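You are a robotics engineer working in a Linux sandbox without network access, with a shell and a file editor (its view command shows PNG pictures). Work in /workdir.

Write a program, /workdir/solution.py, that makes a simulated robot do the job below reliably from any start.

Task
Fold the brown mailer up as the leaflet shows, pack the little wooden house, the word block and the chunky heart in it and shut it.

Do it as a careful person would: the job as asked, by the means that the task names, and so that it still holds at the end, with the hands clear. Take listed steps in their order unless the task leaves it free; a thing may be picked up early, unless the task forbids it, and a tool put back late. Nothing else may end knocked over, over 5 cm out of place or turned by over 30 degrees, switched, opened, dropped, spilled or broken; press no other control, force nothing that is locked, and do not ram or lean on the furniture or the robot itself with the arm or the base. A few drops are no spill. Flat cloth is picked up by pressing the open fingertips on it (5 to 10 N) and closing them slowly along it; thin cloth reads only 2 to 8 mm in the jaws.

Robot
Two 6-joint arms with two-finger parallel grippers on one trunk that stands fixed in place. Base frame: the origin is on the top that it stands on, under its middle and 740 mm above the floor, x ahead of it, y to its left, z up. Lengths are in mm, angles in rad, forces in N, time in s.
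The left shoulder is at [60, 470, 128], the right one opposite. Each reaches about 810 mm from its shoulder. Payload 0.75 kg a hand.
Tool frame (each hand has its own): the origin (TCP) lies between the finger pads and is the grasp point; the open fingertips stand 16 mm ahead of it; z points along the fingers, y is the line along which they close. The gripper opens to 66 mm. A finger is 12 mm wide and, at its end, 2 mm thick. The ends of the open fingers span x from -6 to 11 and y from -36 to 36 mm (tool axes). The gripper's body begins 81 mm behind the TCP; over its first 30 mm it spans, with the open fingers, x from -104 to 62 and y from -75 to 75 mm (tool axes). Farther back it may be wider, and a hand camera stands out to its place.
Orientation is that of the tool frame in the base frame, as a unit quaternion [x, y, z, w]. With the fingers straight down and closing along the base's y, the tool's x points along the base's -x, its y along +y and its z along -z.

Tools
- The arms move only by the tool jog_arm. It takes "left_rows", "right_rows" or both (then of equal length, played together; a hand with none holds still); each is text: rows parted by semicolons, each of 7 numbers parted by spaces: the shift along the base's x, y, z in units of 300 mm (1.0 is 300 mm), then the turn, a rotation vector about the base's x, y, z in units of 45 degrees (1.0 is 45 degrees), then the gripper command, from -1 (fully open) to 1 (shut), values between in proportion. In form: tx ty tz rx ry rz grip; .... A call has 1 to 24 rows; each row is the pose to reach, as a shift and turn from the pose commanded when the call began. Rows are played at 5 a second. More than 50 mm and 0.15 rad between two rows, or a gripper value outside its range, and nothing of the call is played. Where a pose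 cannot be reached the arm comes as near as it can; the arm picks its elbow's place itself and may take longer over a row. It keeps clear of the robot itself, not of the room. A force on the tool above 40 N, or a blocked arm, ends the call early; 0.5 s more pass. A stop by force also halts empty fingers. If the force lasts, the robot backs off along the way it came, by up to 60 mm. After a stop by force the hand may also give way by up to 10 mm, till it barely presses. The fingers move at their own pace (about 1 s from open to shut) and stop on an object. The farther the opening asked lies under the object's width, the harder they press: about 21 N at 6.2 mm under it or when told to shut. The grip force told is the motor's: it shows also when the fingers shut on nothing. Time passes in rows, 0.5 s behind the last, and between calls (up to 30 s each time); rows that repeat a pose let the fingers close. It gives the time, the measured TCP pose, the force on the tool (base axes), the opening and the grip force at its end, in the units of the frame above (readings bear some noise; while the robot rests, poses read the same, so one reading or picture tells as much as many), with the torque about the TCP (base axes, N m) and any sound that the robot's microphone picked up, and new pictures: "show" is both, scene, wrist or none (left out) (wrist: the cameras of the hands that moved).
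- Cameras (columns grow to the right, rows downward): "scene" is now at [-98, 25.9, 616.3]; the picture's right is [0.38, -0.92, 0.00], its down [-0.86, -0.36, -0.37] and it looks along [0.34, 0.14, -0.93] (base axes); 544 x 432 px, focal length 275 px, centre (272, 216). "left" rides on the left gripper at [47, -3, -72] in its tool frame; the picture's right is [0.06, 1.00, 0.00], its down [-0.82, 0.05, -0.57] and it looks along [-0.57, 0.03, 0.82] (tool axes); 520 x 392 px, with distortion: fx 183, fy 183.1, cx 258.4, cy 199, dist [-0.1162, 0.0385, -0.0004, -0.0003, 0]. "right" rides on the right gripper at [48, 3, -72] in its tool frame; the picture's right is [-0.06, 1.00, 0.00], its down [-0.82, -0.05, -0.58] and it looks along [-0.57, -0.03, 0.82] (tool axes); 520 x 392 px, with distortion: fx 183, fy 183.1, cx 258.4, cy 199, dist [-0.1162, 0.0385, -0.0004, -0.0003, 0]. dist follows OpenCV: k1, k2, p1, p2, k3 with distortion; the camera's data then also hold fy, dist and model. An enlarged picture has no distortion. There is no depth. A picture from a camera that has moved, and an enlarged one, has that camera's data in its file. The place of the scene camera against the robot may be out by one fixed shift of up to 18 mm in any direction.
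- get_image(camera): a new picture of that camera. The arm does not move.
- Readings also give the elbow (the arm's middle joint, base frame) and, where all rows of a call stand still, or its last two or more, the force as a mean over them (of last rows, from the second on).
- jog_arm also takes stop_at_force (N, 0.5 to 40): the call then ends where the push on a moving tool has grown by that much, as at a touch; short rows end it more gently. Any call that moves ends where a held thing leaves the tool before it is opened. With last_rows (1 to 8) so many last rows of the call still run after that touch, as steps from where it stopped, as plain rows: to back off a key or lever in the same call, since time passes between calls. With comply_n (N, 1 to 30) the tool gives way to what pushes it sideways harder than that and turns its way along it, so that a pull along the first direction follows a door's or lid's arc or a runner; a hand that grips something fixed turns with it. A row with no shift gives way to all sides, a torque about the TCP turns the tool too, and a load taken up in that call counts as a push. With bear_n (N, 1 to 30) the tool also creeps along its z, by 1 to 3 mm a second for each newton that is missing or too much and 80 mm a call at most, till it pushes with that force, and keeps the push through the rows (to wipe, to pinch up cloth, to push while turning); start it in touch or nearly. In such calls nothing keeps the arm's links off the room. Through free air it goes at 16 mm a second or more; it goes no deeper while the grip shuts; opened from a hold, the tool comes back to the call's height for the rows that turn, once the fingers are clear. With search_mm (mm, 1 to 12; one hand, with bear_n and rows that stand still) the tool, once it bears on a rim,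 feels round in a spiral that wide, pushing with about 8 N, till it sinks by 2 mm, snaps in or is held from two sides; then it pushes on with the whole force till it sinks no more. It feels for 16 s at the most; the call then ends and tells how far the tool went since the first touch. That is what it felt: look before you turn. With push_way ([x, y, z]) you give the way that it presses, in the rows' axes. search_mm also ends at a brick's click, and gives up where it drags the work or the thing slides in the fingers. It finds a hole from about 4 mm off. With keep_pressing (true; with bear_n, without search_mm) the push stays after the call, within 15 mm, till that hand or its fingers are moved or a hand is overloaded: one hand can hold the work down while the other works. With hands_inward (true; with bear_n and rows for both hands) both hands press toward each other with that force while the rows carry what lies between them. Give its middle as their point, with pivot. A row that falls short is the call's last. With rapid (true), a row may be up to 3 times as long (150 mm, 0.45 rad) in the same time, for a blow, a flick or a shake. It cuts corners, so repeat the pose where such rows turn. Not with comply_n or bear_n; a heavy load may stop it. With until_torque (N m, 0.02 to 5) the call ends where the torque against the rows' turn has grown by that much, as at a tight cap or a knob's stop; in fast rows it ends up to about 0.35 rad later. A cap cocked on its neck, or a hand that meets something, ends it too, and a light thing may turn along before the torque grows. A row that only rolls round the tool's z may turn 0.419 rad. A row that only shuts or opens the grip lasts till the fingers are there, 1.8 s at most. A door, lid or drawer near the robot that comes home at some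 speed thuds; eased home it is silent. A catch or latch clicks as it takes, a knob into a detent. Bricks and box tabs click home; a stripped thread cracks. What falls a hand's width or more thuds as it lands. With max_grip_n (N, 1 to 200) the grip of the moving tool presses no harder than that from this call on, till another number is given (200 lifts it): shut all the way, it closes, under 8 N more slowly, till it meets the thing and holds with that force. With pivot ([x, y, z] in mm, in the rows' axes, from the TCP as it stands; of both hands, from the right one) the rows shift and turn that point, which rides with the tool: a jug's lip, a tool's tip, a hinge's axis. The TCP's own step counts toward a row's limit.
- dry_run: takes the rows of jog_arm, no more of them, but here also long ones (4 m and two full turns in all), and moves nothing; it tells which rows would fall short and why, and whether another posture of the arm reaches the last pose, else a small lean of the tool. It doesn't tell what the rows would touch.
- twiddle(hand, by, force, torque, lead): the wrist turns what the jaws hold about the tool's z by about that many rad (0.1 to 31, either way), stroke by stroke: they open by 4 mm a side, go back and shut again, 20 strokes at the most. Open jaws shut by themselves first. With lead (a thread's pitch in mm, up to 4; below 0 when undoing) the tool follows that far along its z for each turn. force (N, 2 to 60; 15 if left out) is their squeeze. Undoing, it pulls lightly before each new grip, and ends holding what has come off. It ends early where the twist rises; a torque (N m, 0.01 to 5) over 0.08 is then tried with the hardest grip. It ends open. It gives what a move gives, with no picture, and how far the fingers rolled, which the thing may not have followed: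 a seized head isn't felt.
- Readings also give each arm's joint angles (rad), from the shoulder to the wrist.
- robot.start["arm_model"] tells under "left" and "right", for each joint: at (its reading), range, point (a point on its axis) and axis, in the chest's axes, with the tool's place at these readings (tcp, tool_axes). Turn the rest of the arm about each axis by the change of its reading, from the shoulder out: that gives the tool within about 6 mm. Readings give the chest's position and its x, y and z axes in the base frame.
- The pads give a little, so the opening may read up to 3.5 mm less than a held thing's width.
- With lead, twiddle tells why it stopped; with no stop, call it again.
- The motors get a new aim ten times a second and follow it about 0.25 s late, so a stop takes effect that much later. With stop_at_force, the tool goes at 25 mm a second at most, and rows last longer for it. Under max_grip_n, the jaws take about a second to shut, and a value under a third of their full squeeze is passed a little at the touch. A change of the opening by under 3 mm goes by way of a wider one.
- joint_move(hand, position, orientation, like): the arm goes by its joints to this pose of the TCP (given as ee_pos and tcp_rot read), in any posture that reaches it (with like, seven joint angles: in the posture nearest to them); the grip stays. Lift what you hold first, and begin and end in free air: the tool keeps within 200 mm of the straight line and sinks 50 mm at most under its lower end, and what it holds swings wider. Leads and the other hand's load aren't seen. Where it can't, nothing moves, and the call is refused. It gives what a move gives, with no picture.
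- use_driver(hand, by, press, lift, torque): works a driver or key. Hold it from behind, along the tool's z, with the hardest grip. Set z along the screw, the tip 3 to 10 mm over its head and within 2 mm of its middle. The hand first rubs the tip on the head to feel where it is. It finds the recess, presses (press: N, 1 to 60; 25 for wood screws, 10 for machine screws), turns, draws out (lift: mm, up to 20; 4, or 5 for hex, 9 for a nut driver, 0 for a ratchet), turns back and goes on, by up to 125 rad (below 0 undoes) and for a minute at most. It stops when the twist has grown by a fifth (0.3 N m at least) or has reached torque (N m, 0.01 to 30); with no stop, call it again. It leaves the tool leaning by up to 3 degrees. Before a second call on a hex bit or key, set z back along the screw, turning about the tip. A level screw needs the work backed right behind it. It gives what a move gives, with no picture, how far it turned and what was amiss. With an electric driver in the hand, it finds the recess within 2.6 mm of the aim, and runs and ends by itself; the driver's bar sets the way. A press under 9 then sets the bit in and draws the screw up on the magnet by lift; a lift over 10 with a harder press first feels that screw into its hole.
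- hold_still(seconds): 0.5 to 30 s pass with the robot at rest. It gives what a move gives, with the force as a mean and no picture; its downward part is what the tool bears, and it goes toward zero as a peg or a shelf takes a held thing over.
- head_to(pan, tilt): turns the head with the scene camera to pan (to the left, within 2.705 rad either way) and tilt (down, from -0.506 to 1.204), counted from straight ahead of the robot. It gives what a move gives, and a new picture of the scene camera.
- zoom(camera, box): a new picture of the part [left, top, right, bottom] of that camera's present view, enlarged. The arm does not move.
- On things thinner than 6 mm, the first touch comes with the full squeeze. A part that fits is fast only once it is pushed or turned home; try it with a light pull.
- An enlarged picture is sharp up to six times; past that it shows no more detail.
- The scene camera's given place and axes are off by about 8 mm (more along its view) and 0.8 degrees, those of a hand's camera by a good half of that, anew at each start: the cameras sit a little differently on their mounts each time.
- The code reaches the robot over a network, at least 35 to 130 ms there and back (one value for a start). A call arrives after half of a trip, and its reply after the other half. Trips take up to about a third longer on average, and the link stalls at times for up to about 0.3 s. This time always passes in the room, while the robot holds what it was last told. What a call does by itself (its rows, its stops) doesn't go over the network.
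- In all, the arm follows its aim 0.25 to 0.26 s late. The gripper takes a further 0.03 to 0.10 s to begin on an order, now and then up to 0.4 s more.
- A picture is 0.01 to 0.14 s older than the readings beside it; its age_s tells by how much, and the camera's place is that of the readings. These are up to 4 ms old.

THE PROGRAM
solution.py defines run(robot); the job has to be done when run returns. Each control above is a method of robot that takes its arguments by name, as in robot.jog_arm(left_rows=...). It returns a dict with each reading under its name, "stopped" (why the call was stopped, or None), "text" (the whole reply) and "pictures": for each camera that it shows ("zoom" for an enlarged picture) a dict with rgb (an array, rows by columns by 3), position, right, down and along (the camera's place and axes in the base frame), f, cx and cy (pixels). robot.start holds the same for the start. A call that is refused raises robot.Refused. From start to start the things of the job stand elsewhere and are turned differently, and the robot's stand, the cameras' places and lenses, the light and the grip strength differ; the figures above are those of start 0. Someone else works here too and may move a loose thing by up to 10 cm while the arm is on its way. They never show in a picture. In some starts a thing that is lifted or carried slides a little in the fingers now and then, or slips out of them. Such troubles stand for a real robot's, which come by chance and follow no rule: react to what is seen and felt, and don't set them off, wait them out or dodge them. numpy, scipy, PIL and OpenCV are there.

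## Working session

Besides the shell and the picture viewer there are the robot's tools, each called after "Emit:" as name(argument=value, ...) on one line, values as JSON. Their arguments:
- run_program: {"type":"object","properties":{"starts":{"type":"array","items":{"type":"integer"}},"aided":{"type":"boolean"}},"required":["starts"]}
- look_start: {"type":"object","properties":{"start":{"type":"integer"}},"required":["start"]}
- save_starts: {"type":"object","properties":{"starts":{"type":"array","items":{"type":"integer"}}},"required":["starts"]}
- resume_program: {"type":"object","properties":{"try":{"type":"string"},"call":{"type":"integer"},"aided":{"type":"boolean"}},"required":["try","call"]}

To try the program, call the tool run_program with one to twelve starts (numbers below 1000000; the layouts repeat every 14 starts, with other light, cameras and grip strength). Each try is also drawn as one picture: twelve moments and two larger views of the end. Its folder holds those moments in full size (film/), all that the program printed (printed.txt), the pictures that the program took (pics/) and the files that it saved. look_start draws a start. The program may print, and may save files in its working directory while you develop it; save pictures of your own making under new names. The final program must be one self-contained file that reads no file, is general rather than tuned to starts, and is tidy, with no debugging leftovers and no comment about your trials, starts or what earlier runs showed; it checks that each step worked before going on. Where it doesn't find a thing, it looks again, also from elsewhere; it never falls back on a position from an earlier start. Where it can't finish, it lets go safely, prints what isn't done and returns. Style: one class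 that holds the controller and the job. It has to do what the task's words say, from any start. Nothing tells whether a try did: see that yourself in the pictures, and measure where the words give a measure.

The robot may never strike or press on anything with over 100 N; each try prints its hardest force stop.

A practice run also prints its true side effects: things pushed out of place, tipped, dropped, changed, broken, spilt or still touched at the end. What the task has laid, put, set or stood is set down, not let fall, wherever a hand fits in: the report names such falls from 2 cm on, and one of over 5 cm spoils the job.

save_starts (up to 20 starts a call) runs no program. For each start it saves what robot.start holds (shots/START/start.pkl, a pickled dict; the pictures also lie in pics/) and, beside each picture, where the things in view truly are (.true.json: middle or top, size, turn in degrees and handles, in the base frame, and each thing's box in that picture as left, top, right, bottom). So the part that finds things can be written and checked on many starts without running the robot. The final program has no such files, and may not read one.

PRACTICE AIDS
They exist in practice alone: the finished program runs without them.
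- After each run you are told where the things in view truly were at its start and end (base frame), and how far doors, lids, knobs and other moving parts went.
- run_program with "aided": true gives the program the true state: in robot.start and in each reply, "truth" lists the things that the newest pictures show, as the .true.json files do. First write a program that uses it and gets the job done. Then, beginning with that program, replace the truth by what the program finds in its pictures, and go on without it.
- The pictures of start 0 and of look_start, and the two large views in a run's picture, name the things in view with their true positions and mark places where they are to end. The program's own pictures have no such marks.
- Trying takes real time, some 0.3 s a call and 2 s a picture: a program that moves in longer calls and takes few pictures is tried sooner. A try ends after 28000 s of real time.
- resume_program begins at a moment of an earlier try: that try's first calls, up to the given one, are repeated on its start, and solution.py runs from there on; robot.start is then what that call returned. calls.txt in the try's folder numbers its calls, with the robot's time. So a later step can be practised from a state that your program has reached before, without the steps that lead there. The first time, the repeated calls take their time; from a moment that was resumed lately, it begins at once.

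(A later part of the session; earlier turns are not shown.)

```bash
cd /workdir && cat src/p0.py src/p1.py 2>/dev/null || (ls src; cat src/p0 src/p1)
```

```text
"""Folds the brown mailer, packs the three things in it and shuts it.

Lengths are in mm. Poses are 4 x 4 matrices. A hand's pose has the tool's axes and lies midway
between the ends of the fingers. The mailer's frame lies under the middle of its floor, with
y towards the lid. Its panels are described on the flat blank, and their angles are in degrees.
"""
import collections
import contextlib
import itertools
import math
import re

import cv2
import numpy as np
from scipy.ndimage import gaussian_filter, map_coordinates, maximum_filter
from scipy.optimize import least_squares
from scipy.spatial.distance import cdist

HANDS = {'left': 1, 'right': -1}
JOINTS = [0, 1, 3, 4, 5, 6]
JOINT_PLAY = np.array([2.8, 8.5, 7.5, 3, 4.5, 2.8]) / 1e3
JOINT_PLAY_BY_LOAD = np.array([0, 10, 0, 0, 0, 0]) / 1e6
JOINT_SAG_BY_LOAD = np.array([0, 25, 12, 85, 70, 0]) / 1e6
JOINT_STIFFNESS = np.array([80, 400, 350, 30, 55, 15]) * 1e3
HAND_BOXES = (((-26, 26), (-32, 32), (-97, -66)), ((-20, 20), (-75, 75), (-127, -97)), ((35, 62), (-14, 14), (-101, -76)),
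              ((-104, -60), (-22, 22), (-151, -101)), ((-32, 32), (-32, 32), (-240, -127)))
HAND_GRAIN = 10
HAND_BODY = np.array([point for box in HAND_BOXES for point in itertools.product(
    *(np.linspace(low + HAND_GRAIN, high - HAND_GRAIN, (high - low) // 19) for low, high in box))])
MAST_LEAN = np.array([-0.15, 0.0])
MAST_RADIUS = 35
FINGER_END = 16
JAW = 66
CARD = 3
UP = np.array([0.0, 0.0, 1.0])
SIDES = (1, -1)
FRONT, BACK = -1, 1
FRONT_WALL, BACK_WALL = ('wall', FRONT), ('wall', BACK)


def vec(*values):
    return np.array(values, float)


def unit(v):
    v = np.asarray(v, float)
    return v / np.linalg.norm(v, axis=-1, keepdims=True)


def rigid(point=(0, 0, 0), rotvec=(0, 0, 0)):
    pose = np.eye(4)
    pose[:3, :3] = cv2.Rodrigues(np.asarray(rotvec, float))[0]
    pose[:3, 3] = point
    return pose


def turn(axis, angle, point=(0, 0, 0)):
    pose = rigid(rotvec=np.asarray(axis) * angle)
    pose[:3, 3] = point - pose[:3, :3] @ point
    return pose


def apply(pose, points):
    return np.asarray(points, float) @ pose[:3, :3].T + pose[:3, 3]


def between(start, end):
    """The shift and the rotation vector that lead from one pose to another."""
    rotation = end[:3, :3] @ start[:3, :3].T
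    angle = math.acos(np.clip((np.trace(rotation) - 1) / 2, -1, 1))
    skew = (rotation - rotation.T)[[2, 0, 1], [1, 2, 0]] / 2
    rotvec = skew / np.sinc(angle / np.pi) if angle < 3 else cv2.Rodrigues(rotation)[0].ravel()
    return np.r_[end[:3, 3] - start[:3, 3], rotvec]


def distance(start, end):
    """How far apart two poses of a hand are, with the turn counted at its body."""
    return np.linalg.norm(between(start, end) * np.repeat([1, 100], 3))


def shifted(pose, shift, rotvec=(0, 0, 0)):
    result = rigid(rotvec=rotvec) @ pose
    result[:3, 3] = pose[:3, 3] + shift
    return result


def heading(pose):
    return math.atan2(pose[1, 0], pose[0, 0])


def tool(point, along, closing):
    """The pose of a hand whose fingers point along one direction and close along another."""
    z = unit(along)
    y = unit(closing - z * (z @ closing))
    return np.vstack([np.column_stack([np.cross(y, z), y, z, point]), [0, 0, 0, 1]])


def project(camera, points):
    local = (points - camera['position']) @ np.array([camera[k] for k in ('right', 'down', 'along')]).T
    x, y = np.moveaxis(local[..., :2] / np.maximum(local[..., 2:], 1), -1, 0)
    k1, k2, p1, p2, k3 = camera.get('dist', np.zeros(5))
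    r2 = np.minimum(x * x + y * y, 9)
    k = 1 + r2 * (k1 + r2 * (k2 + r2 * k3))
    return np.stack([camera['cx'] + camera['f'] * (x * k + 2 * p1 * x * y + p2 * (r2 + 2 * x * x)),
                     camera['cy'] + camera.get('fy', camera['f']) * (y * k + p1 * (r2 + 2 * y * y) + 2 * p2 * x * y)], -1)


def carried(camera, motion):
    """The camera after a rigid motion."""
    axes = {k: motion[:3, :3] @ camera[k] for k in ('right', 'down', 'along')}
    return {**camera, **axes, 'position': apply(motion, camera['position'])}


def peak(profiles, steps, span):
    """Where each profile has its highest peak, near ones preferred, and how high that is."""
    best = np.clip((profiles * np.exp(-0.5 * (steps / span) ** 2)).argmax(1), 1, len(steps) - 2)
    before, height, after = (profiles[np.arange(len(best)), best + k] for k in (-1, 0, 1))
    fraction = np.clip(0.5 * (before - after) / (before - 2 * height + after - 1e-9), -1, 1)
    return steps[best] + (steps[1] - steps[0]) * fraction, height


def convex(points):
    """The convex figure round some points: the outward normals of its sides and how far out these lie."""
    hull = cv2.convexHull(np.float32(points))[:, 0].astype(float)
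    normals = unit(np.roll(hull, -1, 0) - hull)[:, ::-1] * (1, -1)
    return normals, (normals * hull).sum(1)


def outside(figure, points):
    """How far points lie outside a convex figure, seen from above."""
    return (points[..., :2] @ figure[0].T - figure[1]).max(-1)


def mirrored(half):
    return half + [(-x, y) for x, y in half[::-1]]


def blank_panels():
    """Each panel's parent, a point on its crease, the way out from the crease and its outline."""
    def band(x0, y0, x1, y1):
        return [(x0, -y0), (x1, -y1), (x1, y1), (x0, y0)]

    wall = [(87.4, 52.5), (87.4, 109.7)]
    notch = [(10.8, 109.7), (9.4, 104.2), (5.4, 100.2), (1, 98.8)]
    ear = [(87.4, 55.7), (131.5, 55.7), (135.4, 59.6), (135.4, 91.8), (111, 106), (87.4, 107.5)]
    wing = [(79.5, 112.5), (87, 113.5), (103, 122), (114, 135), (126.7, 156), (126.7, 187.5), (79.5, 204)]
    panels = {
        'floor': (None, (0, 0), (0, 0), band(-90.7, 52.5, 90.7, 52.5)),
        ('wall', FRONT): ('floor', (0, -52.5), (0, -1), [(x, -y) for x, y in mirrored(wall + notch)]),
        ('wall', BACK): ('floor', (0, 52.5), (0, 1), mirrored(wall)),
        'lid': (('wall', BACK), (0, 109.7), (0, 1), mirrored([(79.5, 109.7), (79.5, 210.8)])),
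        'tuck': ('lid', (0, 210.8), (0, 1),
                 mirrored([(74.3, 210.8), (74.3, 238), (71, 250), (62.5, 258.3), (51, 261.4)]))}
    for s in SIDES:
        for name, parent, x, outline in (
                (('outer', s), 'floor', 90.7, band(90.7, 54.2, 147.8, 54.2)),
                (('top', s), ('outer', s), 147.8, band(147.8, 49.8, 154.4, 49.8)),
                (('inner', s), ('top', s), 154.4, band(154.4, 49.4, 208.8, 47)),
                (('ear', s, FRONT), ('wall', FRONT), 87.4, [(x, -y) for x, y in ear]),
                (('ear', s, BACK), ('wall', BACK), 87.4, ear),
                (('wing', s), 'lid', 79.5, wing)):
            panels[name] = (parent, (s * x, 0), (s, 0), [(s * x, y) for x, y in outline])
    result = {}
    for name, (parent, crease, out, outline) in panels.items():
        outline = np.array(outline, float)
        if cv2.contourArea(outline.astype(np.float32), True) < 0:
            outline = outline[::-1]
        result[name] = {'parent': parent, 'crease': vec(*crease, CARD / 2), 'out': vec(*out, 0), 'outline': outline,
                        'axis': np.cross(vec(*out, 0), UP), 'figure': convex(outline)}
    return result


PANELS = blank_panels()


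def flap(side, outer, roll):
    """The angles of a side flap's three creases."""
    return {('outer', side): outer, ('top', side): roll / 2, ('inner', side): roll / 2}


def contains(outline, points):
    """Which of the points lie in a polygon."""
    a, b = outline, np.roll(outline, -1, 0)
    x, y = points[:, :1], points[:, 1:2]
    crosses = (a[:, 1] > y) != (b[:, 1] > y)
    return (crosses & (x < a[:, 0] + (y - a[:, 1]) * (b[:, 0] - a[:, 0]) / (b[:, 1] - a[:, 1] + 1e-9))).sum(1) % 2 == 1


def blank_edges(step=4):
    """Points along the cut edges of the flat blank: panel, point, outward normal, is it a crease."""
    slots = [np.array([(81.5, 16.5), (81.5, 38.6), (86.2, 38.6), (86.2, 16.5)])[::sx * sy] * (sx, sy)
             for sx in SIDES for sy in SIDES]
    rings = [(name, panel['outline']) for name, panel in PANELS.items()] + [('floor', slot) for slot in slots]
    names, points, normals = [], [], []
    for name, ring in rings:
        for a, b in zip(ring, np.roll(ring, -1, 0)):
            length = np.linalg.norm(b - a)
            count = int(length / step) if length > 6 else 0
            for t in (np.arange(count) + 0.5) / max(count, 1):
                names.append(list(PANELS).index(name))
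                points.append([*(a + (b - a) * t), CARD])
                normals.append([(b - a)[1] / length, (a - b)[0] / length, 0])
    names, points, normals = np.array(names), np.array(points), np.array(normals)
    beyond = (points + 0.3 * normals)[:, :2]
    joined = np.any([contains(p['outline'], beyond) & (names != i) for i, p in enumerate(PANELS.values())], 0)
    return names, points, normals, joined, (normals * np.array([p['out'] for p in PANELS.values()])[names]).sum(1) < -0.99


EDGE_PANEL, EDGE_POINT, EDGE_NORMAL, EDGE_JOINED, EDGE_CREASE = blank_edges()

# The things to pack, seen from above and gripped along x: the outline, dark marks, the mix of red, green
# and blue in which each stands out, and its place in the mailer.
THING_HEIGHT = 16
THINGS = {
    'chunky heart': {
        'outline': np.array(mirrored([(0.5, -22.5), (21.5, 1), (25, 10), (21.3, 19), (12.3, 22.5), (4.6, 20), (0.5, 14)]))[:, ::-1],
        'marks': [], 'colour': vec(1, -1.7, 0.7), 'slot': vec(2, -12)},
    'little wooden house': {
        'outline': np.array(mirrored([(19, -28), (19, 9.5), (0.5, 28)])),
        'marks': [mirrored([(5, -26.5), (5, -9)]), mirrored([(6, 1), (6, 13)])], 'colour': vec(0.2, -0.4, 0.8), 'slot': vec(-47, 13)},
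    'word block': {
        'outline': np.array(mirrored([(17, -30), (17, 18), (8.5, 30)])),
        'marks': [], 'colour': vec(-0.7, 0, 0.7), 'slot': vec(49, 13)}}
TRAY_FLOOR = 5
TRAY_TOP = 22


class Failed(Exception):
    """A step of the job could not be done."""


class MailerJob:
    """The controller of the two arms, what they know of the mailer, and the job."""

    def __init__(self, robot):
        self.robot = robot
        self.reply = robot.start
        self.model = {h: self.read_model(robot.start['arm_model'][h]) for h in HANDS}
        self.offset = {h: np.zeros(6) for h in HANDS}
        self.mount = {h: np.zeros(6) for h in (*HANDS, 'scene')}
        self.bias = {h: np.zeros(6) for h in HANDS}
        self.slack = {h: np.zeros(6) for h in HANDS}
        self.aim = {h: self.joints(h) for h in HANDS}
        self.wanted = dict(self.aim)
        self.opening = {h: JAW for h in HANDS}
        self.view = robot.start['pictures']['scene']
        self.place = np.eye(4)
        self.angles = {name: 0.0 for name in PANELS}
        self.tray = self.tray_middle = self.void = self.leaflet = None
        self.busy = []
        self.trail = {h: [] for h in HANDS}
        self.pinch = {}
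        self.highest = collections.Counter()
        self.tries = collections.Counter()

    # Kinematics

    def read_model(self, model):
        chest = vec(*self.reply['chest position'])
        end = tool(chest + model['tcp'], model['tool_axes'][2], vec(*model['tool_axes'][1]))
        return {'at': np.array(model['at'])[JOINTS], 'range': np.array(model['range'])[JOINTS],
                'point': np.array(model['point'])[JOINTS] + chest, 'axis': unit(np.array(model['axis'])[JOINTS]),
                'end': end @ rigid((0, 0, FINGER_END))}

    def forward(self, hand, q):
        """The hand's pose, the Jacobian and the joints' places."""
        model, pose, axes, points = self.model[hand], np.eye(4), [], []
        for axis, point, angle in zip(model['axis'], model['point'], q - model['at']):
            axes.append(pose[:3, :3] @ axis)
            points.append(apply(pose, point))
            pose = pose @ turn(axis, angle, point)
        pose, axes, points = pose @ model['end'], np.array(axes), np.array(points)
        return pose, np.vstack([np.cross(axes, pose[:3, 3] - points).T, axes.T]), points

    def inverse(self, hand, pose, q):
        weight = vec(1, 1, 1, 200, 200, 200)
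        for _ in range(60):
            now, jacobian, _ = self.forward(hand, q)
            error, jacobian = between(now, pose) * weight, jacobian * weight[:, None]
            if np.linalg.norm(error) < 0.05:
                break
            step = np.linalg.solve(jacobian.T @ jacobian + 25 * np.eye(6), jacobian.T @ error)
            q = q + step * min(1, 0.3 / np.abs(step).max())
        return q

    def posture(self, hand, poses):
        """How awkward a path is at best (over 1: not to be tried), and the joint angles that it begins with."""
        wrist = apply(poses[0], (0, 0, -216)) - self.model[hand]['point'][1]
        q = self.inverse(hand, poses[0], vec(-math.atan2(wrist[1], wrist[0]), 0, 1.6, 0, 1, 0))
        flipped = self.inverse(hand, poses[0], q * vec(1, 1, 1, 1, -1, 1) + vec(0, 0, 0, np.pi, 0, np.pi))
        starts = (np.array([q, flipped]) + np.pi) % (2 * np.pi) - np.pi
        return min(((self.strain(hand, poses, q), q) for q in starts), key=lambda choice: choice[0])

    def strain(self, hand, poses, q):
        """Grows near the joints' ends, with a straight wrist or elbow, near the mast and with the elbow far out."""
        limits, bend, worst = self.model[hand]['range'], np.sign(q[4]), 0
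        for pose in poses:
            q = self.inverse(hand, pose, q)
            now, _, points = self.forward(hand, q)
            body = apply(pose, HAND_BODY)
            mast = np.linalg.norm(body[:, :2] - np.outer(body[:, 2], MAST_LEAN), axis=1) - HAND_GRAIN
            margins = (np.minimum(q - limits[:, 0], limits[:, 1] - q).min() / 0.1, bend * q[4] / 0.15, q[2] / 0.35,
                       (mast.min() - MAST_RADIUS) / 20)
            worst = max(worst, 1 / max(min(margins), 1e-3), np.abs(between(now, pose)[:3]).max(),
                        (abs(points[2, 1]) - 490) / 30)
        return worst + (abs(q[3]) + abs(q[5])) / 50

    # Readings

    def read_pose(self, hand):
        x, y, z, w = self.reply[hand + '_tcp_rot']
        size = math.hypot(x, y, z)
        rotvec = vec(x, y, z) / max(size, 1e-9) * 2 * math.atan2(size, w)
        return rigid(self.reply[hand + '_ee_pos'], rotvec) @ rigid((0, 0, FINGER_END))

    def joints(self, hand):
        return self.inverse(hand, self.read_pose(hand), np.array(self.reply[hand + '_joint angles'])[JOINTS])

    def pose(self, hand):
        """Where the hand truly is."""
        return self.forward(hand, self.joints(hand) + self.offset[hand])[0]

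    def goal(self, hand):
        """Where the hand was last sent."""
        return self.forward(hand, self.wanted[hand] + self.offset[hand])[0]

    def force(self, hand):
        return vec(*self.reply[hand + '_ft_force'])

    def width(self, hand):
        return self.reply[hand + '_width']

    # Motion

    def move(self, hand, path, step=20, free=True, push=None, openings=None):
        """Leads a hand through a pose or a list of them, and its fingers through the openings.

        The joints' play is taken up in advance. A push is a force that the hand is to exert.
        """
        path = path if isinstance(path, list) else [path]
        poses, widths = [self.goal(hand)], [self.opening[hand]]
        for target, width in zip(path, widths * len(path) if openings is None else openings):
            start, change = poses[-1], between(poses[-1], target)
            count = max(1, math.ceil(max(np.linalg.norm(change[:3]) / step, np.linalg.norm(change[3:]) / 0.1)))
            poses += [shifted(start, change[:3] * i / count, change[3:] * i / count) for i in range(1, count + 1)]
            widths += list(np.linspace(widths[-1], width, count + 1)[1:])
            trail = self.trail[hand]
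            passed = next((i for i, (pose, _) in enumerate(trail) if distance(pose, target) < 5), len(trail))
            trail[passed:] = [(target, width)]
        self.follow({hand: np.column_stack([self.lead(hand, poses[1:], free, push), widths[1:]])})
        if free:
            self.bias[hand] += 0.6 * (self.wanted[hand] - self.joints(hand))

    def command(self, hand, aim=None, opening=None):
        """A joint command and an opening, by default the present ones."""
        return np.r_[self.aim[hand] if aim is None else aim, self.opening[hand] if opening is None else opening]

    def rows_needed(self, hand, start, end):
        change = (end - start)[:6]
        largest = np.abs(change).max()
        rates = np.array([self.forward(hand, q[:6])[1] @ change for q in np.linspace(start, end, 2 + int(largest / 0.3))])
        speed, spin = np.linalg.norm(rates.reshape(-1, 2, 3), axis=2).max(0)
        return 1 + int(max(speed / 42, spin / 0.135, largest / 0.14))

    def follow(self, commands, restarts=6):
        """Plays lists of commands together, in rows that are short enough.

        Card that gives way between the fingers ends a call early. The hands then go on from where they are.
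        """
        rows = [{hand: self.command(hand) for hand in commands}]
        for ends in zip(*commands.values()):
            starts, ends = rows[-1], dict(zip(commands, ends))
            count = max(self.rows_needed(hand, starts[hand], ends[hand]) for hand in commands)
            rows += [{hand: starts[hand] + (ends[hand] - starts[hand]) * (i + 1) / count for hand in commands} for i in range(count)]
        for first in range(1, len(rows), 24):
            self.play({hand: [row[hand] for row in rows[first:first + 24]] for hand in commands})
            early = re.search(r'row (\d+).*left the tool', self.reply['stopped'] or '')
            if early and restarts:
                held = {hand: self.command(hand) for hand in self.busy}
                rest = [{**held, **row} for row in rows[first + int(early[1]) - 1:]]
                self.aim = {hand: self.joints(hand) for hand in HANDS}
                return self.follow({hand: [row[hand] for row in rest] for hand in rest[0]}, restarts - 1)
            self.check_stop(commands)

    def lead(self, hand, poses, free, push):
        """The joint commands that bring the hand to these poses."""
        aims, before = [], self.joints(hand) if free else self.wanted[hand]
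        for pose in poses:
            q = self.inverse(hand, pose, self.wanted[hand] + self.offset[hand]) - self.offset[hand]
            aims.append(self.allow_for(hand, q, q - before, push(pose) if callable(push) else push))
            before = q
        return aims

    def allow_for(self, hand, q, change, push=None):
        """The command under which the joints come to rest at q, for all their sag and play."""
        pose, jacobian, points = self.forward(hand, q)
        weights = ((points[1] + points[2]) / 2, (points[2] + points[4]) / 2, apply(pose, (0, 0, -130)))
        load = np.array([sum(np.cross(UP, weight - points[i]) @ jacobian[3:, i] for weight in weights[i // 2:])
                         for i in range(6)])
        self.slack[hand] = np.clip(self.slack[hand] + change / 0.005, -1, 1)
        self.wanted[hand] = q
        aim = q + self.bias[hand] - JOINT_SAG_BY_LOAD * load + (JOINT_PLAY + JOINT_PLAY_BY_LOAD * abs(load)) * self.slack[hand]
        return aim if push is None else aim + jacobian[:3].T @ push / JOINT_STIFFNESS

    def play(self, aims):
        """Plays one call. Each row holds a joint command and an opening."""
        rows, scale = {}, np.repeat([300, np.pi / 4], 3)
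        for hand, path in aims.items():
            start, *ends = (self.forward(hand, q[:6])[0] @ rigid((0, 0, -FINGER_END)) for q in [self.aim[hand], *path])
            rows[hand + '_rows'] = ';'.join(' '.join(f'{v:.5f}' for v in (*between(start, end) / scale, 1 - 2 * q[6] / JAW))
                                            for end, q in zip(ends, path))
            self.aim[hand], self.opening[hand] = path[-1][:6], path[-1][6]
        self.reply = self.robot.jog_arm(**rows)

    def check_stop(self, hands):
        """After a stop the robot's command is the measured pose again, and the step is over."""
        if self.reply['stopped'] or any(words in self.reply['text'] for words in ('out of reach', 'stopped in')):
            for hand in HANDS if self.reply['stopped'] else hands:
                self.aim[hand] = self.wanted[hand] = self.joints(hand)
                self.slack[hand] = np.zeros(6)
            raise Failed(self.reply['stopped'] or 'a pose was out of reach')

    def settle(self, hand, within=1.5):
        """Corrects a free hand until it is where it was sent."""
        for _ in range(3):
            if np.linalg.norm(between(self.pose(hand), self.goal(hand))[:3]) > within:
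                self.move(hand, self.goal(hand))

    def swing_to(self, hand, q):
        """Takes a hand through free air by its joints. The wrist passes its straight pose at the parking place only."""
        q, before = q - self.offset[hand], self.wanted[hand]
        self.bias[hand] = np.zeros(6)
        if q[4] * before[4] < 0:
            relay = self.relay(hand, q if q[4] < 0 else before)
            first, second = (np.r_[relay[:4], math.copysign(relay[4], end[4]), relay[5]] for end in (before, q))
            self.follow({hand: [self.command(hand, first)]})
            self.wanted[hand] = first
            self.send(hand, second)
            before = second
        self.follow({hand: [self.command(hand, self.allow_for(hand, q, q - before))]})

    def relay(self, hand, q):
        """The joint angles at the parking place from which a hand can swing to q."""
        parking = self.parking(hand)
        return parking if q[4] > 0 else np.r_[parking[:3], q[3], -0.35, q[5]]

    def send(self, hand, aim):
        """Gives a joint command outright, where rows only tell the change."""
        target = self.forward(hand, aim)[0] @ rigid((0, 0, -FINGER_END))
        rotvec = between(np.eye(4), target)[3:]
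        angle = np.linalg.norm(rotvec)
        try:
            self.reply = self.robot.joint_move(
                hand=hand, position=target[:3, 3].tolist(), like=np.insert(aim, 2, 0).tolist(),
                orientation=[*(rotvec / angle * math.sin(angle / 2)).tolist(), math.cos(angle / 2)])
        except self.robot.Refused as refusal:
            self.wanted[hand] = self.joints(hand)
            raise Failed(f'the {hand} arm could not swing round') from refusal
        self.aim[hand] = aim
        self.check_stop([hand])

    def grip(self, hand, opening):
        """Moves the fingers alone. Whatever ends that call early does no harm."""
        with contextlib.suppress(Failed):
            self.follow({hand: [self.command(hand, opening=opening)] * 2})

    def parking(self, hand):
        side = HANDS[hand]
        return self.posture(hand, [tool(vec(270, side * 370, 200), vec(0, 0, -1), vec(0.45 * side, 1, 0))])[1]

    def park(self, hand):
        self.swing_to(hand, self.parking(hand))
        self.send(hand, self.aim[hand])
        self.busy = [other for other in self.busy if other != hand]
```

```bash
cd /workdir && cat src/p2.py src/p2b.py src/p2c.py
```

```text
    # The mailer's shape

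    def frames(self, angles=None, place=None):
        """The poses that carry each panel from the flat blank to where it is."""
        angles = {**self.angles, **(angles or {})}
        frames = {None: self.place if place is None else place}
        for name, panel in PANELS.items():
            frames[name] = frames[panel['parent']] @ turn(panel['axis'], math.radians(angles[name]), panel['crease'])
        del frames[None]
        return frames

    def on_panel(self, name, angle, reach, along=0, off=0):
        """A point on a panel's outer face, or off it, when the panel stands at this angle."""
        panel = PANELS[name]
        point = panel['crease'] + panel['out'] * reach + np.abs(panel['axis']) * along - UP * (CARD / 2 + off)
        return apply(self.frames({name: angle})[name], point)

    def at(self, *point):
        return apply(self.place, point)

    def way(self, *direction):
        return self.place[:3, :3] @ direction

    @staticmethod
    def apart(place, other):
        """How far the floor's corners move from one place to another."""
        corners = np.insert(PANELS['floor']['outline'], 2, 0, 1)
        return np.linalg.norm(apply(place, corners) - apply(other, corners), axis=1).max()

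    def locked(self, side):
        return self.angles['outer', side] > 78 and self.angles['top', side] + self.angles['inner', side] > 160

    # Pictures

    def corrected(self, shot, mount=None, offset=None):
        """A picture's camera, freed of the errors of its mount and of the joints."""
        name, picture, q = shot
        mount = self.mount[name] if mount is None else mount
        if name == 'scene':
            head = np.vstack([np.column_stack([q[k] for k in ('right', 'down', 'along', 'position')]), [0, 0, 0, 1]])
            return carried(picture, head @ rigid(mount[:3], mount[3:]) @ np.linalg.inv(head))
        read = self.forward(name, q)[0]
        true = self.forward(name, q + (self.offset[name] if offset is None else offset))[0]
        lens = rigid((47, 0, -88))
        return carried(picture, true @ lens @ rigid(mount[:3], mount[3:]) @ np.linalg.inv(read @ lens))

    def hand_shot(self, hand):
        self.reply = self.robot.hold_still(seconds=0.5)
        return hand, self.robot.get_image(camera=hand)['pictures'][hand], self.joints(hand)

    def face(self, point):
        pan = math.atan2(point[1], point[0] + 110)
        tilt = min(1.2, math.atan2(620 - point[2], math.hypot(point[0] + 95, point[1])))
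        self.reply = self.robot.head_to(pan=pan, tilt=tilt)
        self.view = self.reply['pictures']['scene']
        return 'scene', self.view, self.view

    def scene_shot(self, point, reach):
        """An enlarged picture of what lies within reach of a point."""
        camera = self.corrected(('scene', self.view, self.view))
        size = vec(*self.view['rgb'].shape[1::-1])
        half = size / size[1] * min(size[1] / 2, camera['f'] * reach / ((point - camera['position']) @ camera['along']))
        middle = np.clip(project(camera, point), half, size - half)
        box = np.r_[middle - half, middle + half].round().astype(int).tolist()
        return 'scene', self.robot.zoom(camera='scene', box=box)['pictures']['zoom'], self.view

    @staticmethod
    def from_above(camera, middle, reach, grain, height=0):
        """The picture laid on a level plane: rows run along x, columns along y."""
        steps = np.arange(-reach, reach + 1e-6, grain)
        x, y = np.meshgrid(middle[0] + steps, middle[1] + steps, indexing='ij')
        points = np.stack([x, y, np.full_like(x, height)], -1)
        uv = project(camera, points).astype(np.float32) - 0.5
        return cv2.remap(camera['rgb'], uv[..., 0], uv[..., 1], cv2.INTER_LINEAR).astype(np.float32), points

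    def find_blank(self, camera):
        """Searches the table for the brown shape of the flat blank. Tells how well it matches."""
        grain, reach = 4, 280
        rgb, points = self.from_above(camera, (150, 0), 600, grain)
        lit = rgb.sum(2) > 120
        warmth = np.log((rgb[..., 0] + 5) / (rgb[..., 2] + 5))
        table = np.percentile(warmth[lit & (np.abs(points[..., 0] - 120) < 150)], 40)
        brown = (np.clip((warmth - table - 0.12) / 0.15, 0, 1) * lit).astype(np.float32)
        best = (-1, None)
        for yaw in np.radians(np.arange(0, 360, 3)):
            shape = np.zeros((2 * reach // grain + 1,) * 2, np.uint8)
            for panel in PANELS.values():
                corners = (panel['outline'] @ rigid(rotvec=UP * yaw)[:2, :2].T + reach) / grain
                cv2.fillPoly(shape, [corners[:, ::-1].round().astype(np.int32)], 1)
            inner, outer = (change(shape, np.ones((13, 13), np.uint8)).astype(np.float32) for change in (cv2.erode, cv2.dilate))
            pattern = (shape - 0.7 * inner) / (shape - 0.7 * inner).sum() - (outer - shape) / (outer - shape).sum()
            _, score, _, (column, row) = cv2.minMaxLoc(cv2.matchTemplate(brown, pattern, cv2.TM_CCORR))
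            if score > best[0]:
                best = (score, rigid(points[row + reach // grain, column + reach // grain], UP * yaw))
        self.place = best[1]
        return best[0]

    # Calibration on the flat blank

    def match_blank(self, camera):
        """Finds the flat blank's rim in a picture: points on the blank, their pixels and the rim's normals there."""
        flat, outward = EDGE_POINT[~EDGE_JOINED], EDGE_NORMAL[~EDGE_JOINED]
        points, outward = apply(self.place, flat), outward @ self.place[:3, :3].T
        rgb = camera['rgb'].astype(float)
        warmth, size = rgb[..., 0] - rgb[..., 2], vec(*rgb.shape[1::-1])
        box = np.ones((7, 7), np.uint8)
        dark = cv2.dilate(cv2.morphologyEx((rgb.sum(2) < 170).astype(np.uint8), cv2.MORPH_OPEN, box), box)

        def nudged(x):
            return carried(camera, rigid(x[:3]) @ turn(x[3:], 1 / 200, camera['position']))

        x = np.zeros(6)
        for span in (24, 24, 16, 10, 6, 4, 3, 3):
            now = nudged(x)
            uv = project(now, points)
            normal = unit((project(now, points + np.cross(UP, outward)) - uv)[:, ::-1] * (1, -1) + 1e-9)
            normal *= np.sign(((project(now, points + outward) - uv) * normal).sum(1))[:, None]
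            steps = np.arange(-span, span + 0.1, 0.5)
            lines = np.moveaxis(uv[:, None] + normal[:, None] * steps[:, None] - 0.5, -1, 0)[::-1]
            values = map_coordinates(gaussian_filter(warmth, max(0.5, span / 14)), lines, order=1, mode='nearest')
            fall = (values[:, :-2] - values[:, 2:]) * (1 - map_coordinates(dark, lines[..., 1:-1], order=0, mode='nearest'))
            where, height = peak(fall, steps[1:-1], span)
            seen = ((unit(points - now['position']) @ now['along'] > 0.45) & (height > (2.5 if span > 8 else 5))
                    & (np.abs(uv - size / 2) < size / 2 - 5).all(1))
            if seen.sum() < 40:
                return None
            pixels, normal = (uv + normal * where[:, None])[seen], normal[seen]
            fit = least_squares(lambda x: np.r_[((project(nudged(x), points[seen]) - pixels) * normal).sum(1), x * 0.02],
                                x, loss='cauchy', f_scale=max(0.4, span / 7))
            x = fit.x
        good = np.abs(fit.fun[:-6]) < 0.8
        return (flat[seen][good], pixels[good], normal[good]) if good.sum() > 60 and good.mean() > 0.6 else None

    def adjust(self, matches):
        """Fits the blank's place, the cameras' mounts and the joints' offsets to the matched rims. Tells the error left."""
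        spread = np.r_[50, 50, 0.2, np.tile(np.repeat([6, 0.012], 3), 3), np.full(12, 0.025)]
        place = self.place

        def unpack(x):
            x = x * spread
            return (shifted(place, (x[0], x[1], 0), UP * x[2]), dict(zip(self.mount, x[3:21].reshape(3, 6))),
                    dict(zip(HANDS, x[21:].reshape(2, 6))))

        def errors(x):
            blank, mount, offset = unpack(x)
            return np.concatenate([
                ((project(self.corrected(shot, mount[shot[0]], offset.get(shot[0])), apply(blank, flat)) - pixels) * normal).sum(1)
                * min(1, 500 / shot[1]['f']) for shot, (flat, pixels, normal) in matches] + [x * 2])

        fit = least_squares(errors, np.zeros(len(spread)), loss='soft_l1')
        self.place, self.mount, self.offset = unpack(fit.x)
        return np.sqrt(np.mean(fit.fun ** 2))

    def calibration_poses(self, hand):
        side = HANDS[hand]
        middle = vec(np.clip(self.place[0, 3], 190, 250), np.clip(self.place[1, 3], -60, 60), 0)
        for point, along, housing in (((20, 110, 110), (0, -0.1), (0, -1)), ((60, 30, 80), (-0.6, 0), (-1, -0.3)),
                                      ((90, 70, 70), (0, 0), (-1, 0)), ((0, -20, 90), (-0.3, 0.3), (1, -0.2)),
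                                      ((-10, 130, 70), (0.4, -0.5), (1, -0.5)), ((0, 170, 70), (-0.3, -0.4), (-0.2, -1)),
                                      ((40, -40, 80), (0, -0.5), (-1, 0)), ((10, 40, 150), (0.1, 0.2), (0.3, -1))):
            flip = vec(1, side, 1)
            along = vec(*along, -1) * flip
            yield tool(middle + point * flip, along, np.cross(vec(*housing, 0) * flip, along))

    def sight_blank(self):
        for point in ((150, 0, 0), (150, 300, 0), (150, -300, 0), (450, 0, 0)):
            if self.find_blank(self.corrected(self.face(point))) > 0.3:
                return self.place
        raise Failed('the flat mailer was not found')

    def calibrate(self):
        """Looks at the flat blank from many sides. It must lie still for that, or all is done again."""
        for hand in sorted(HANDS, key=lambda h: abs(self.pose(h)[1, 3])):
            self.park(hand)
        for _ in range(4):
            before = self.sight_blank()
            shots = [self.scene_shot(self.at(0, 50, 0), 250)]
            for hand in HANDS:
                for pose in self.calibration_poses(hand):
                    strain, q = self.posture(hand, [pose])
                    if strain < 1:
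                        self.swing_to(hand, q)
                        shots.append(self.hand_shot(hand))
                self.park(hand)
            if self.apart(before, self.sight_blank()) > 15:
                continue
            matches = [(shot, match) for shot in shots if (match := self.match_blank(self.corrected(shot)))]
            counts = collections.Counter(shot[0] for shot, _ in matches)
            if counts['scene'] and min(counts[hand] for hand in HANDS) > 2 and self.adjust(matches) < 1:
                return
        raise Failed('the cameras could not be calibrated')

    # Following the mailer as it is folded

    @staticmethod
    def edge_maps(camera):
        """Per pixel: is it not a hand's, how much it looks like cut card, and the slopes of light and of hue."""
        rgb = np.log(camera['rgb'] + np.float32(8))
        light, warmth, box = rgb.mean(2), rgb[..., 0] - rgb[..., 2], np.ones((7, 7), np.uint8)
        hand = ((light < np.percentile(light, 70) - 0.65) & (warmth < np.percentile(warmth, 90) - 0.35)).astype(np.uint8)
        clear = 1 - cv2.dilate(cv2.morphologyEx(hand, cv2.MORPH_OPEN, box), box)
        clear[[0, -1]] = clear[:, [0, -1]] = 0
        flutes = gaussian_filter(np.clip((cv2.morphologyEx(light, cv2.MORPH_CLOSE, box) - light - 0.2) / 0.6, 0, 1), 1.2)
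        slopes = [gaussian_filter(c, 1, order=order) for c in (light, 1.5 * warmth) for order in ((0, 1), (1, 0))]
        return np.dstack([clear, flutes, *slopes]).astype(np.float32)

    def edges_seen(self, camera, angles, place, without=()):
        """The edges in view: their panels, points on the blank, pixels, normals there, weights, and which show flutes."""
        frames = np.array(list(self.frames(angles, place).values()))
        back = np.linalg.inv(frames)
        eye = back[:, :3, :3] @ camera['position'] + back[:, :3, 3]
        sight = unit(eye[EDGE_PANEL] - EDGE_POINT)
        cut = ~EDGE_JOINED & ((sight * EDGE_NORMAL).sum(1) > 0.3)
        flat = EDGE_POINT - np.outer(np.where(cut, 1, 1 - np.sign(sight[:, 2])), UP * CARD / 2)
        points, ahead = (np.einsum('nij,nj->ni', frames[EDGE_PANEL, :3, :3], p) + frames[EDGE_PANEL, :3, 3]
                         for p in (flat, flat + np.cross(UP, EDGE_NORMAL)))
        bend = np.array([abs({**self.angles, **angles}[name]) for name in PANELS])
        seen = ~EDGE_JOINED | (bend[EDGE_PANEL] > 30) & EDGE_CREASE
        for i, (name, panel) in enumerate(PANELS.items()):
            if name in without:
                seen &= EDGE_PANEL != i
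                continue
            local = apply(back[i], points)
            share = (CARD / 2 - local[:, 2]) / (eye[i, 2] - local[:, 2])
            behind = np.flatnonzero((share > 0.004) & (share < 1) & (EDGE_PANEL != i))
            crossing = local[behind, :2] + share[behind, None] * (eye[i, :2] - local[behind, :2])
            seen[behind] &= outside(panel['figure'], crossing) > 1.2
        uv = project(camera, points[seen])
        tangent = project(camera, ahead[seen]) - uv
        weight = np.linalg.norm(tangent, axis=1) * np.where(EDGE_JOINED[seen], 0.4, 1)
        return EDGE_PANEL[seen], flat[seen], uv, unit(tangent[:, ::-1] * (1, -1) + 1e-9), weight, cut[seen]

    @staticmethod
    def edge_strength(maps, uv, normal, cut, steps):
        """How clear the edges are at steps across them (1: clear), and whether the picture shows these places."""
        lines = (uv[:, None] + normal[:, None] * steps[:, None] - 0.5).astype(np.float32)
        values = [cv2.remap(part, lines[..., 0], lines[..., 1], cv2.INTER_LINEAR) for part in (maps[..., :2], maps[..., 2:])]
        across = (values[1].reshape(*lines.shape[:2], 2, 2) * normal[:, None, None]).sum(-1)
        step = np.linalg.norm(across, axis=-1) / 0.06
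        return np.where(cut[:, None], values[0][..., 1] / 0.22, step), values[0][..., 0].min(1) > 0.9

    def evidence(self, camera, maps, angles, without=()):
        """The length of the edges that the picture bears out, less a share for those that it does not."""
        _, _, uv, normal, weight, cut = self.edges_seen(camera, angles, self.place, without)
        strength, shown = self.edge_strength(maps, uv, normal, cut, vec(-1.3, 0, 1.3))
        cells = np.c_[np.round(uv / 3), np.round(np.abs(normal[:, 0]) * 1.5)] @ (4096, 4, 1)
        _, cell, crowd = np.unique(cells, return_inverse=True, return_counts=True)
        return (shown * weight * (np.minimum(strength.max(1), 1) / crowd[cell] ** 0.5 - 0.35)).sum()

    def refine(self, camera, maps, spans):
        """Fits the mailer's place and angles to the edges nearby. Tells the share of them that was found."""
        names = list(PANELS)[1:]
        for span in spans:
            panel, flat, uv, normal, weight, cut = self.edges_seen(camera, {}, self.place)
            steps = np.arange(-span - 0.5, span + 0.6, 0.5)
            strength, shown = self.edge_strength(maps, uv, normal, cut, steps)
            where, height = peak(strength, steps, span)
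            found = shown & (height > 0.4) & (np.abs(where) < span)
            pixels, trust = uv + normal * where[:, None], np.sqrt(weight * np.clip(height, 0, 1)) * found

            def state(x):
                return {name: self.angles[name] + a for name, a in zip(names, x[3:])}, self.place @ rigid((*x[:2], 0), UP * x[2] / 100)

            def errors(x):
                frames = np.array(list(self.frames(*state(x)).values()))[panel]
                points = np.einsum('nij,nj->ni', frames[:, :3, :3], flat) + frames[:, :3, 3]
                return np.r_[((project(camera, points) - pixels) * normal).sum(1) * trust, x[:3] * 0.1, x[3:] * 0.6]

            fit = least_squares(errors, np.zeros(3 + len(names)), loss='cauchy', f_scale=span / 4, max_nfev=6)
            angles, self.place = state(fit.x)
            self.angles.update(angles)
            self.lay_flat()
        return (weight * (found & (np.abs(where) < 1.2))).sum() / max((weight * shown).sum(), 200)

    def lay_flat(self):
        """No panel goes through the table."""
        for name, panel in list(PANELS.items())[1:]:
            while apply(self.frames()[name], np.insert(panel['outline'], 2, 0, 1))[:, 2].min() < -0.5 and self.angles[name] < 0:
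                self.angles[name] = min(0, self.angles[name] + 1)

    def scan_crease(self, camera, maps, name, low, high):
        now = self.angles[name]
        choices = np.arange(low, high + 0.1, 1 if name in (BACK_WALL, 'lid') else 2.5)
        scores = [self.evidence(camera, maps, {name: a}) - abs(a - now) * 0.03 for a in choices]
        self.angles[name] = float(choices[np.argmax(scores)])

    def scan_flap(self, camera, maps, side):
        """Finds first the outer wall of a side flap and then how far the rest is rolled."""
        names, outers = list(flap(side, 0, 0)), np.arange(0, 91, 1.5)
        scores = np.array([self.evidence(camera, maps, flap(side, a, 0), names[1:]) for a in outers])
        peaks = sorted(np.flatnonzero(scores == maximum_filter(scores, 5)), key=lambda i: -scores[i])[:2]
        shapes = [flap(side, a, roll) for a in {*outers[peaks], 90} for roll in range(0, 181, 4)]
        self.angles.update(max(shapes, key=lambda shape: self.evidence(camera, maps, shape)))

    def scan_place(self, camera, maps, reach, swing, without):
        """Searches the table nearby for the mailer in the shape that it is thought to have."""
        grain = max(2, reach / 25)
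        size = 2 * int(grain * 0.7) + 1
        slopes = maps[..., 2:].reshape(*maps.shape[:2], 2, 2)
        ways = [vec(math.cos(a), math.sin(a)) for a in np.arange(8) * np.pi / 8]
        layers = [np.linalg.norm(slopes @ way, axis=-1) / 0.08 for way in ways] + [maps[..., 1] / 0.22]
        layers = np.array([(np.minimum(cv2.dilate(layer, np.ones((size, size))), 1) - 0.3) * (maps[..., 0] > 0.9) for layer in layers])
        panel, flat, _, _, weight, cut = (part[::2] for part in self.edges_seen(camera, {}, self.place, without))
        shifts = np.array([(x, y, 0) for x in np.arange(-reach, reach + 1, grain) for y in np.arange(-reach, reach + 1, grain)])
        best = []
        for yaw in np.arange(-swing, swing + 1e-6, grain / 170):
            place = self.place @ rigid(rotvec=UP * yaw)
            frames = np.array(list(self.frames({}, place).values()))[panel]
            points = np.einsum('nij,nj->ni', frames[:, :3, :3], flat) + frames[:, :3, 3]
            tangent = np.diff(project(camera, points), axis=0, append=0)
            layer = np.where(cut, 8, np.round(np.arctan2(-tangent[:, 0], tangent[:, 1]) * 8 / np.pi).astype(int) % 8)
            uv = np.clip(project(camera, points + shifts[:, None]), 0, vec(*maps.shape[1::-1]) - 1).astype(int)
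            scores = layers[layer, uv[..., 1], uv[..., 0]] @ weight
            best.append((scores.max(), shifted(place, shifts[scores.argmax()])))
        self.place = max(best, key=lambda choice: choice[0])[1]

    def track(self, camera, ranges, reach, swing, unsure):
        """Finds the mailer's place by the panels that are known, and then the angles of the creases."""
        maps = self.edge_maps(camera)
        self.scan_place(camera, maps, reach, swing, unsure)
        for side in SIDES:
            if ('outer', side) in ranges:
                self.scan_flap(camera, maps, side)
        for _ in range(2):
            for name in list(PANELS)[1:]:
                if name in ranges and name not in {**flap(1, 0, 0), **flap(-1, 0, 0)}:
                    self.scan_crease(camera, maps, name, *ranges[name])
            share = self.refine(camera, maps, (4, 2.5, 2))
        return share, self.evidence(camera, maps, {})

    def look(self, changed=None, before=None):
        """Follows the mailer in a new picture, and searches for it if it is not where it was.

        The creases that have changed may have any angle up to the one given, and so may the ears
        that are not yet covered. A step may also have left the mailer as it was before.
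        """
        guesses = [(self.place, self.angles), before or (self.place, self.angles)]
        fixed = {name for side in SIDES if self.locked(side) for name in (*flap(side, 0, 0), ('ear', side, FRONT), ('ear', side, BACK))}
        free = {name: (-8, highest) for name, highest in (changed or {}).items()}
        unsure = set(free)
        if all(map(self.locked, SIDES)):
            free.update({FRONT_WALL: (80, 93), BACK_WALL: (80, 94)})
        for name, panel in PANELS.items():
            if panel['parent'] in unsure:
                unsure.add(name)
            if name[0] == 'ear' and self.angles[panel['parent']] > 30 and self.angles['outer', name[1]] < 35:
                free[name] = (-80, 115)
        camera = self.corrected(self.scene_shot(self.at(0, 25, 50), 195))
        best = (0, -np.inf, *guesses[0])
        for guess, play, reach, swing, without in ((0, 8, 12, 0.07, ()), (1, 25, 35, 0.3, ()), (0, 25, 60, 0.4, unsure),
                                                   (0, 25, 140, 0.8, ()), (1, 25, 140, 0.8, ()), (1, 25, 140, 0.8, unsure)):
            self.place, self.angles = guesses[guess][0], dict(guesses[guess][1])
            ranges = {name: (max(-5, angle - play), angle + play) for name, angle in self.angles.items()
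                      if angle > 10 and name not in fixed and (play > 10 or name in (BACK_WALL, 'lid'))}
            if reach > 100:
                camera = self.corrected(self.scene_shot(self.at(0, 25, 50), 310))
                self.scan_place(camera, self.edge_maps(camera), reach, swing, without)
                camera, reach, swing = self.corrected(self.scene_shot(self.at(0, 25, 50), 195)), 12, 0.07
            found = self.track(camera, {**ranges, **free}, reach, swing, without)
            best = max(best, (*found, self.place, self.angles), key=lambda choice: choice[1])
            if best[0] > (0.8 if play < 10 else 0.7):
                break
        share, _, self.place, self.angles = best
        if share < 0.5:
            raise Failed('the mailer could not be made out')
        return share

    # The table and the things on it

    def survey(self, camera):
        """Finds the tray and the floor beyond the table. The leaflet stands behind the flat blank."""
        grain = 4
        rgb, points = self.from_above(camera, (150, 0), 560, grain)
        flat = apply(np.linalg.inv(self.place), points)
        beside = np.min([outside(panel['figure'], flat) for panel in PANELS.values()], 0)
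        lit = (rgb.sum(2) > 120) & (beside > 8)
        colour = np.log(cv2.GaussianBlur(rgb, (3, 3), 0) + 5)
        colour -= np.median(colour[lit & (beside < 40)], 0)
        figures = []
        for mix, least, area in (((-0.6, 1, -0.4), 0.07, 12000), ((1, 0, -1), 0.2, 40000)):
            mask = cv2.morphologyEx((lit & (colour @ mix > least)).astype(np.uint8), cv2.MORPH_OPEN, np.ones((3, 3)))
            _, labels, stats, _ = cv2.connectedComponentsWithStats(mask)
            large = np.flatnonzero(stats[1:, cv2.CC_STAT_AREA] * grain ** 2 > area) + 1
            figures.append(points[np.isin(labels, large)][:, :2])
        green, floor = figures
        if not len(green):
            raise Failed('the tray was not found')
        self.tray_middle = vec(*green.mean(0), TRAY_FLOOR + THING_HEIGHT)
        self.tray = convex(cv2.boxPoints(cv2.minAreaRect(np.float32(green))))
        self.void = convex(floor if len(floor) else [(2000, 0), (2100, 0), (2100, 100)])
        self.leaflet = np.linalg.inv(self.place @ rigid((0, 270, 0)))

    def leaflet_gap(self, points):
        """How far points are from the leaflet, which leans back."""
        x, y, z = apply(self.leaflet, points).T
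        return np.max([0.5 * z - 0.86 * y, np.abs(x) - 250, z - 280], 0)

    def ground(self, point):
        """The height of what a thing rests on at this point."""
        if outside(PANELS['floor']['figure'], apply(np.linalg.inv(self.place), point)) < 0:
            return CARD
        return TRAY_FLOOR if outside(self.tray, point) < 0 else 0

    def match_thing(self, camera, name, middle, reach, grain, yaws):
        """How well a thing's shape fits a picture at best, and the pose of its top there."""
        thing, half = THINGS[name], round(44 / grain)
        rgb, points = self.from_above(camera, middle, reach + half * grain, grain, middle[2])
        image = np.maximum(np.log(rgb + 20) @ thing['colour'], 0).astype(np.float32)
        image = cv2.morphologyEx(image, cv2.MORPH_CLOSE, np.ones((2 * round(2 / grain) + 1,) * 2))
        image -= image.mean()
        ring = cv2.getStructuringElement(cv2.MORPH_ELLIPSE, (2 * round(6 / grain) + 1,) * 2)
        best = (-1, None)
        for yaw in yaws:
            shape = np.zeros((2 * half + 1,) * 2, np.uint8)
            for i, outline in enumerate([thing['outline'], *thing['marks']]):
                corners = (outline @ rigid(rotvec=UP * yaw)[:2, :2].T / grain + half)[:, ::-1]
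                cv2.fillPoly(shape, [(corners * 16).round().astype(np.int32)], 0 if i else 255, cv2.LINE_AA, 4)
            near = cv2.dilate((shape > 0).astype(np.float32), ring)
            near /= near.sum()
            pattern = shape - (shape * near).sum()
            pattern = (pattern * near / np.sqrt((pattern ** 2 * near).sum())).astype(np.float32)
            fit, mean, square = (cv2.matchTemplate(*pair, cv2.TM_CCORR) for pair in ((image, pattern), (image, near), (image ** 2, near)))
            _, score, _, (column, row) = cv2.minMaxLoc(fit / np.sqrt(square - mean ** 2 + 0.05 ** 2))
            if score > best[0]:
                best = (score, rigid(points[row + half, column + half], UP * yaw))
        return best

    def locate(self, camera, name, middle, reach, held=False):
        """The pose of a thing's top within reach of a point, or None if the picture does not show it."""
        _, pose = self.match_thing(camera, name, middle, reach, 2, np.radians(np.arange(0, 360, 10)))
        if not held:
            pose[2, 3] = self.ground(pose[:3, 3]) + THING_HEIGHT
        score, pose = self.match_thing(camera, name, pose[:3, 3], 6, 0.6, heading(pose) + np.radians(np.arange(-10, 11, 2)))
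        return pose if score > 0.55 else None
```

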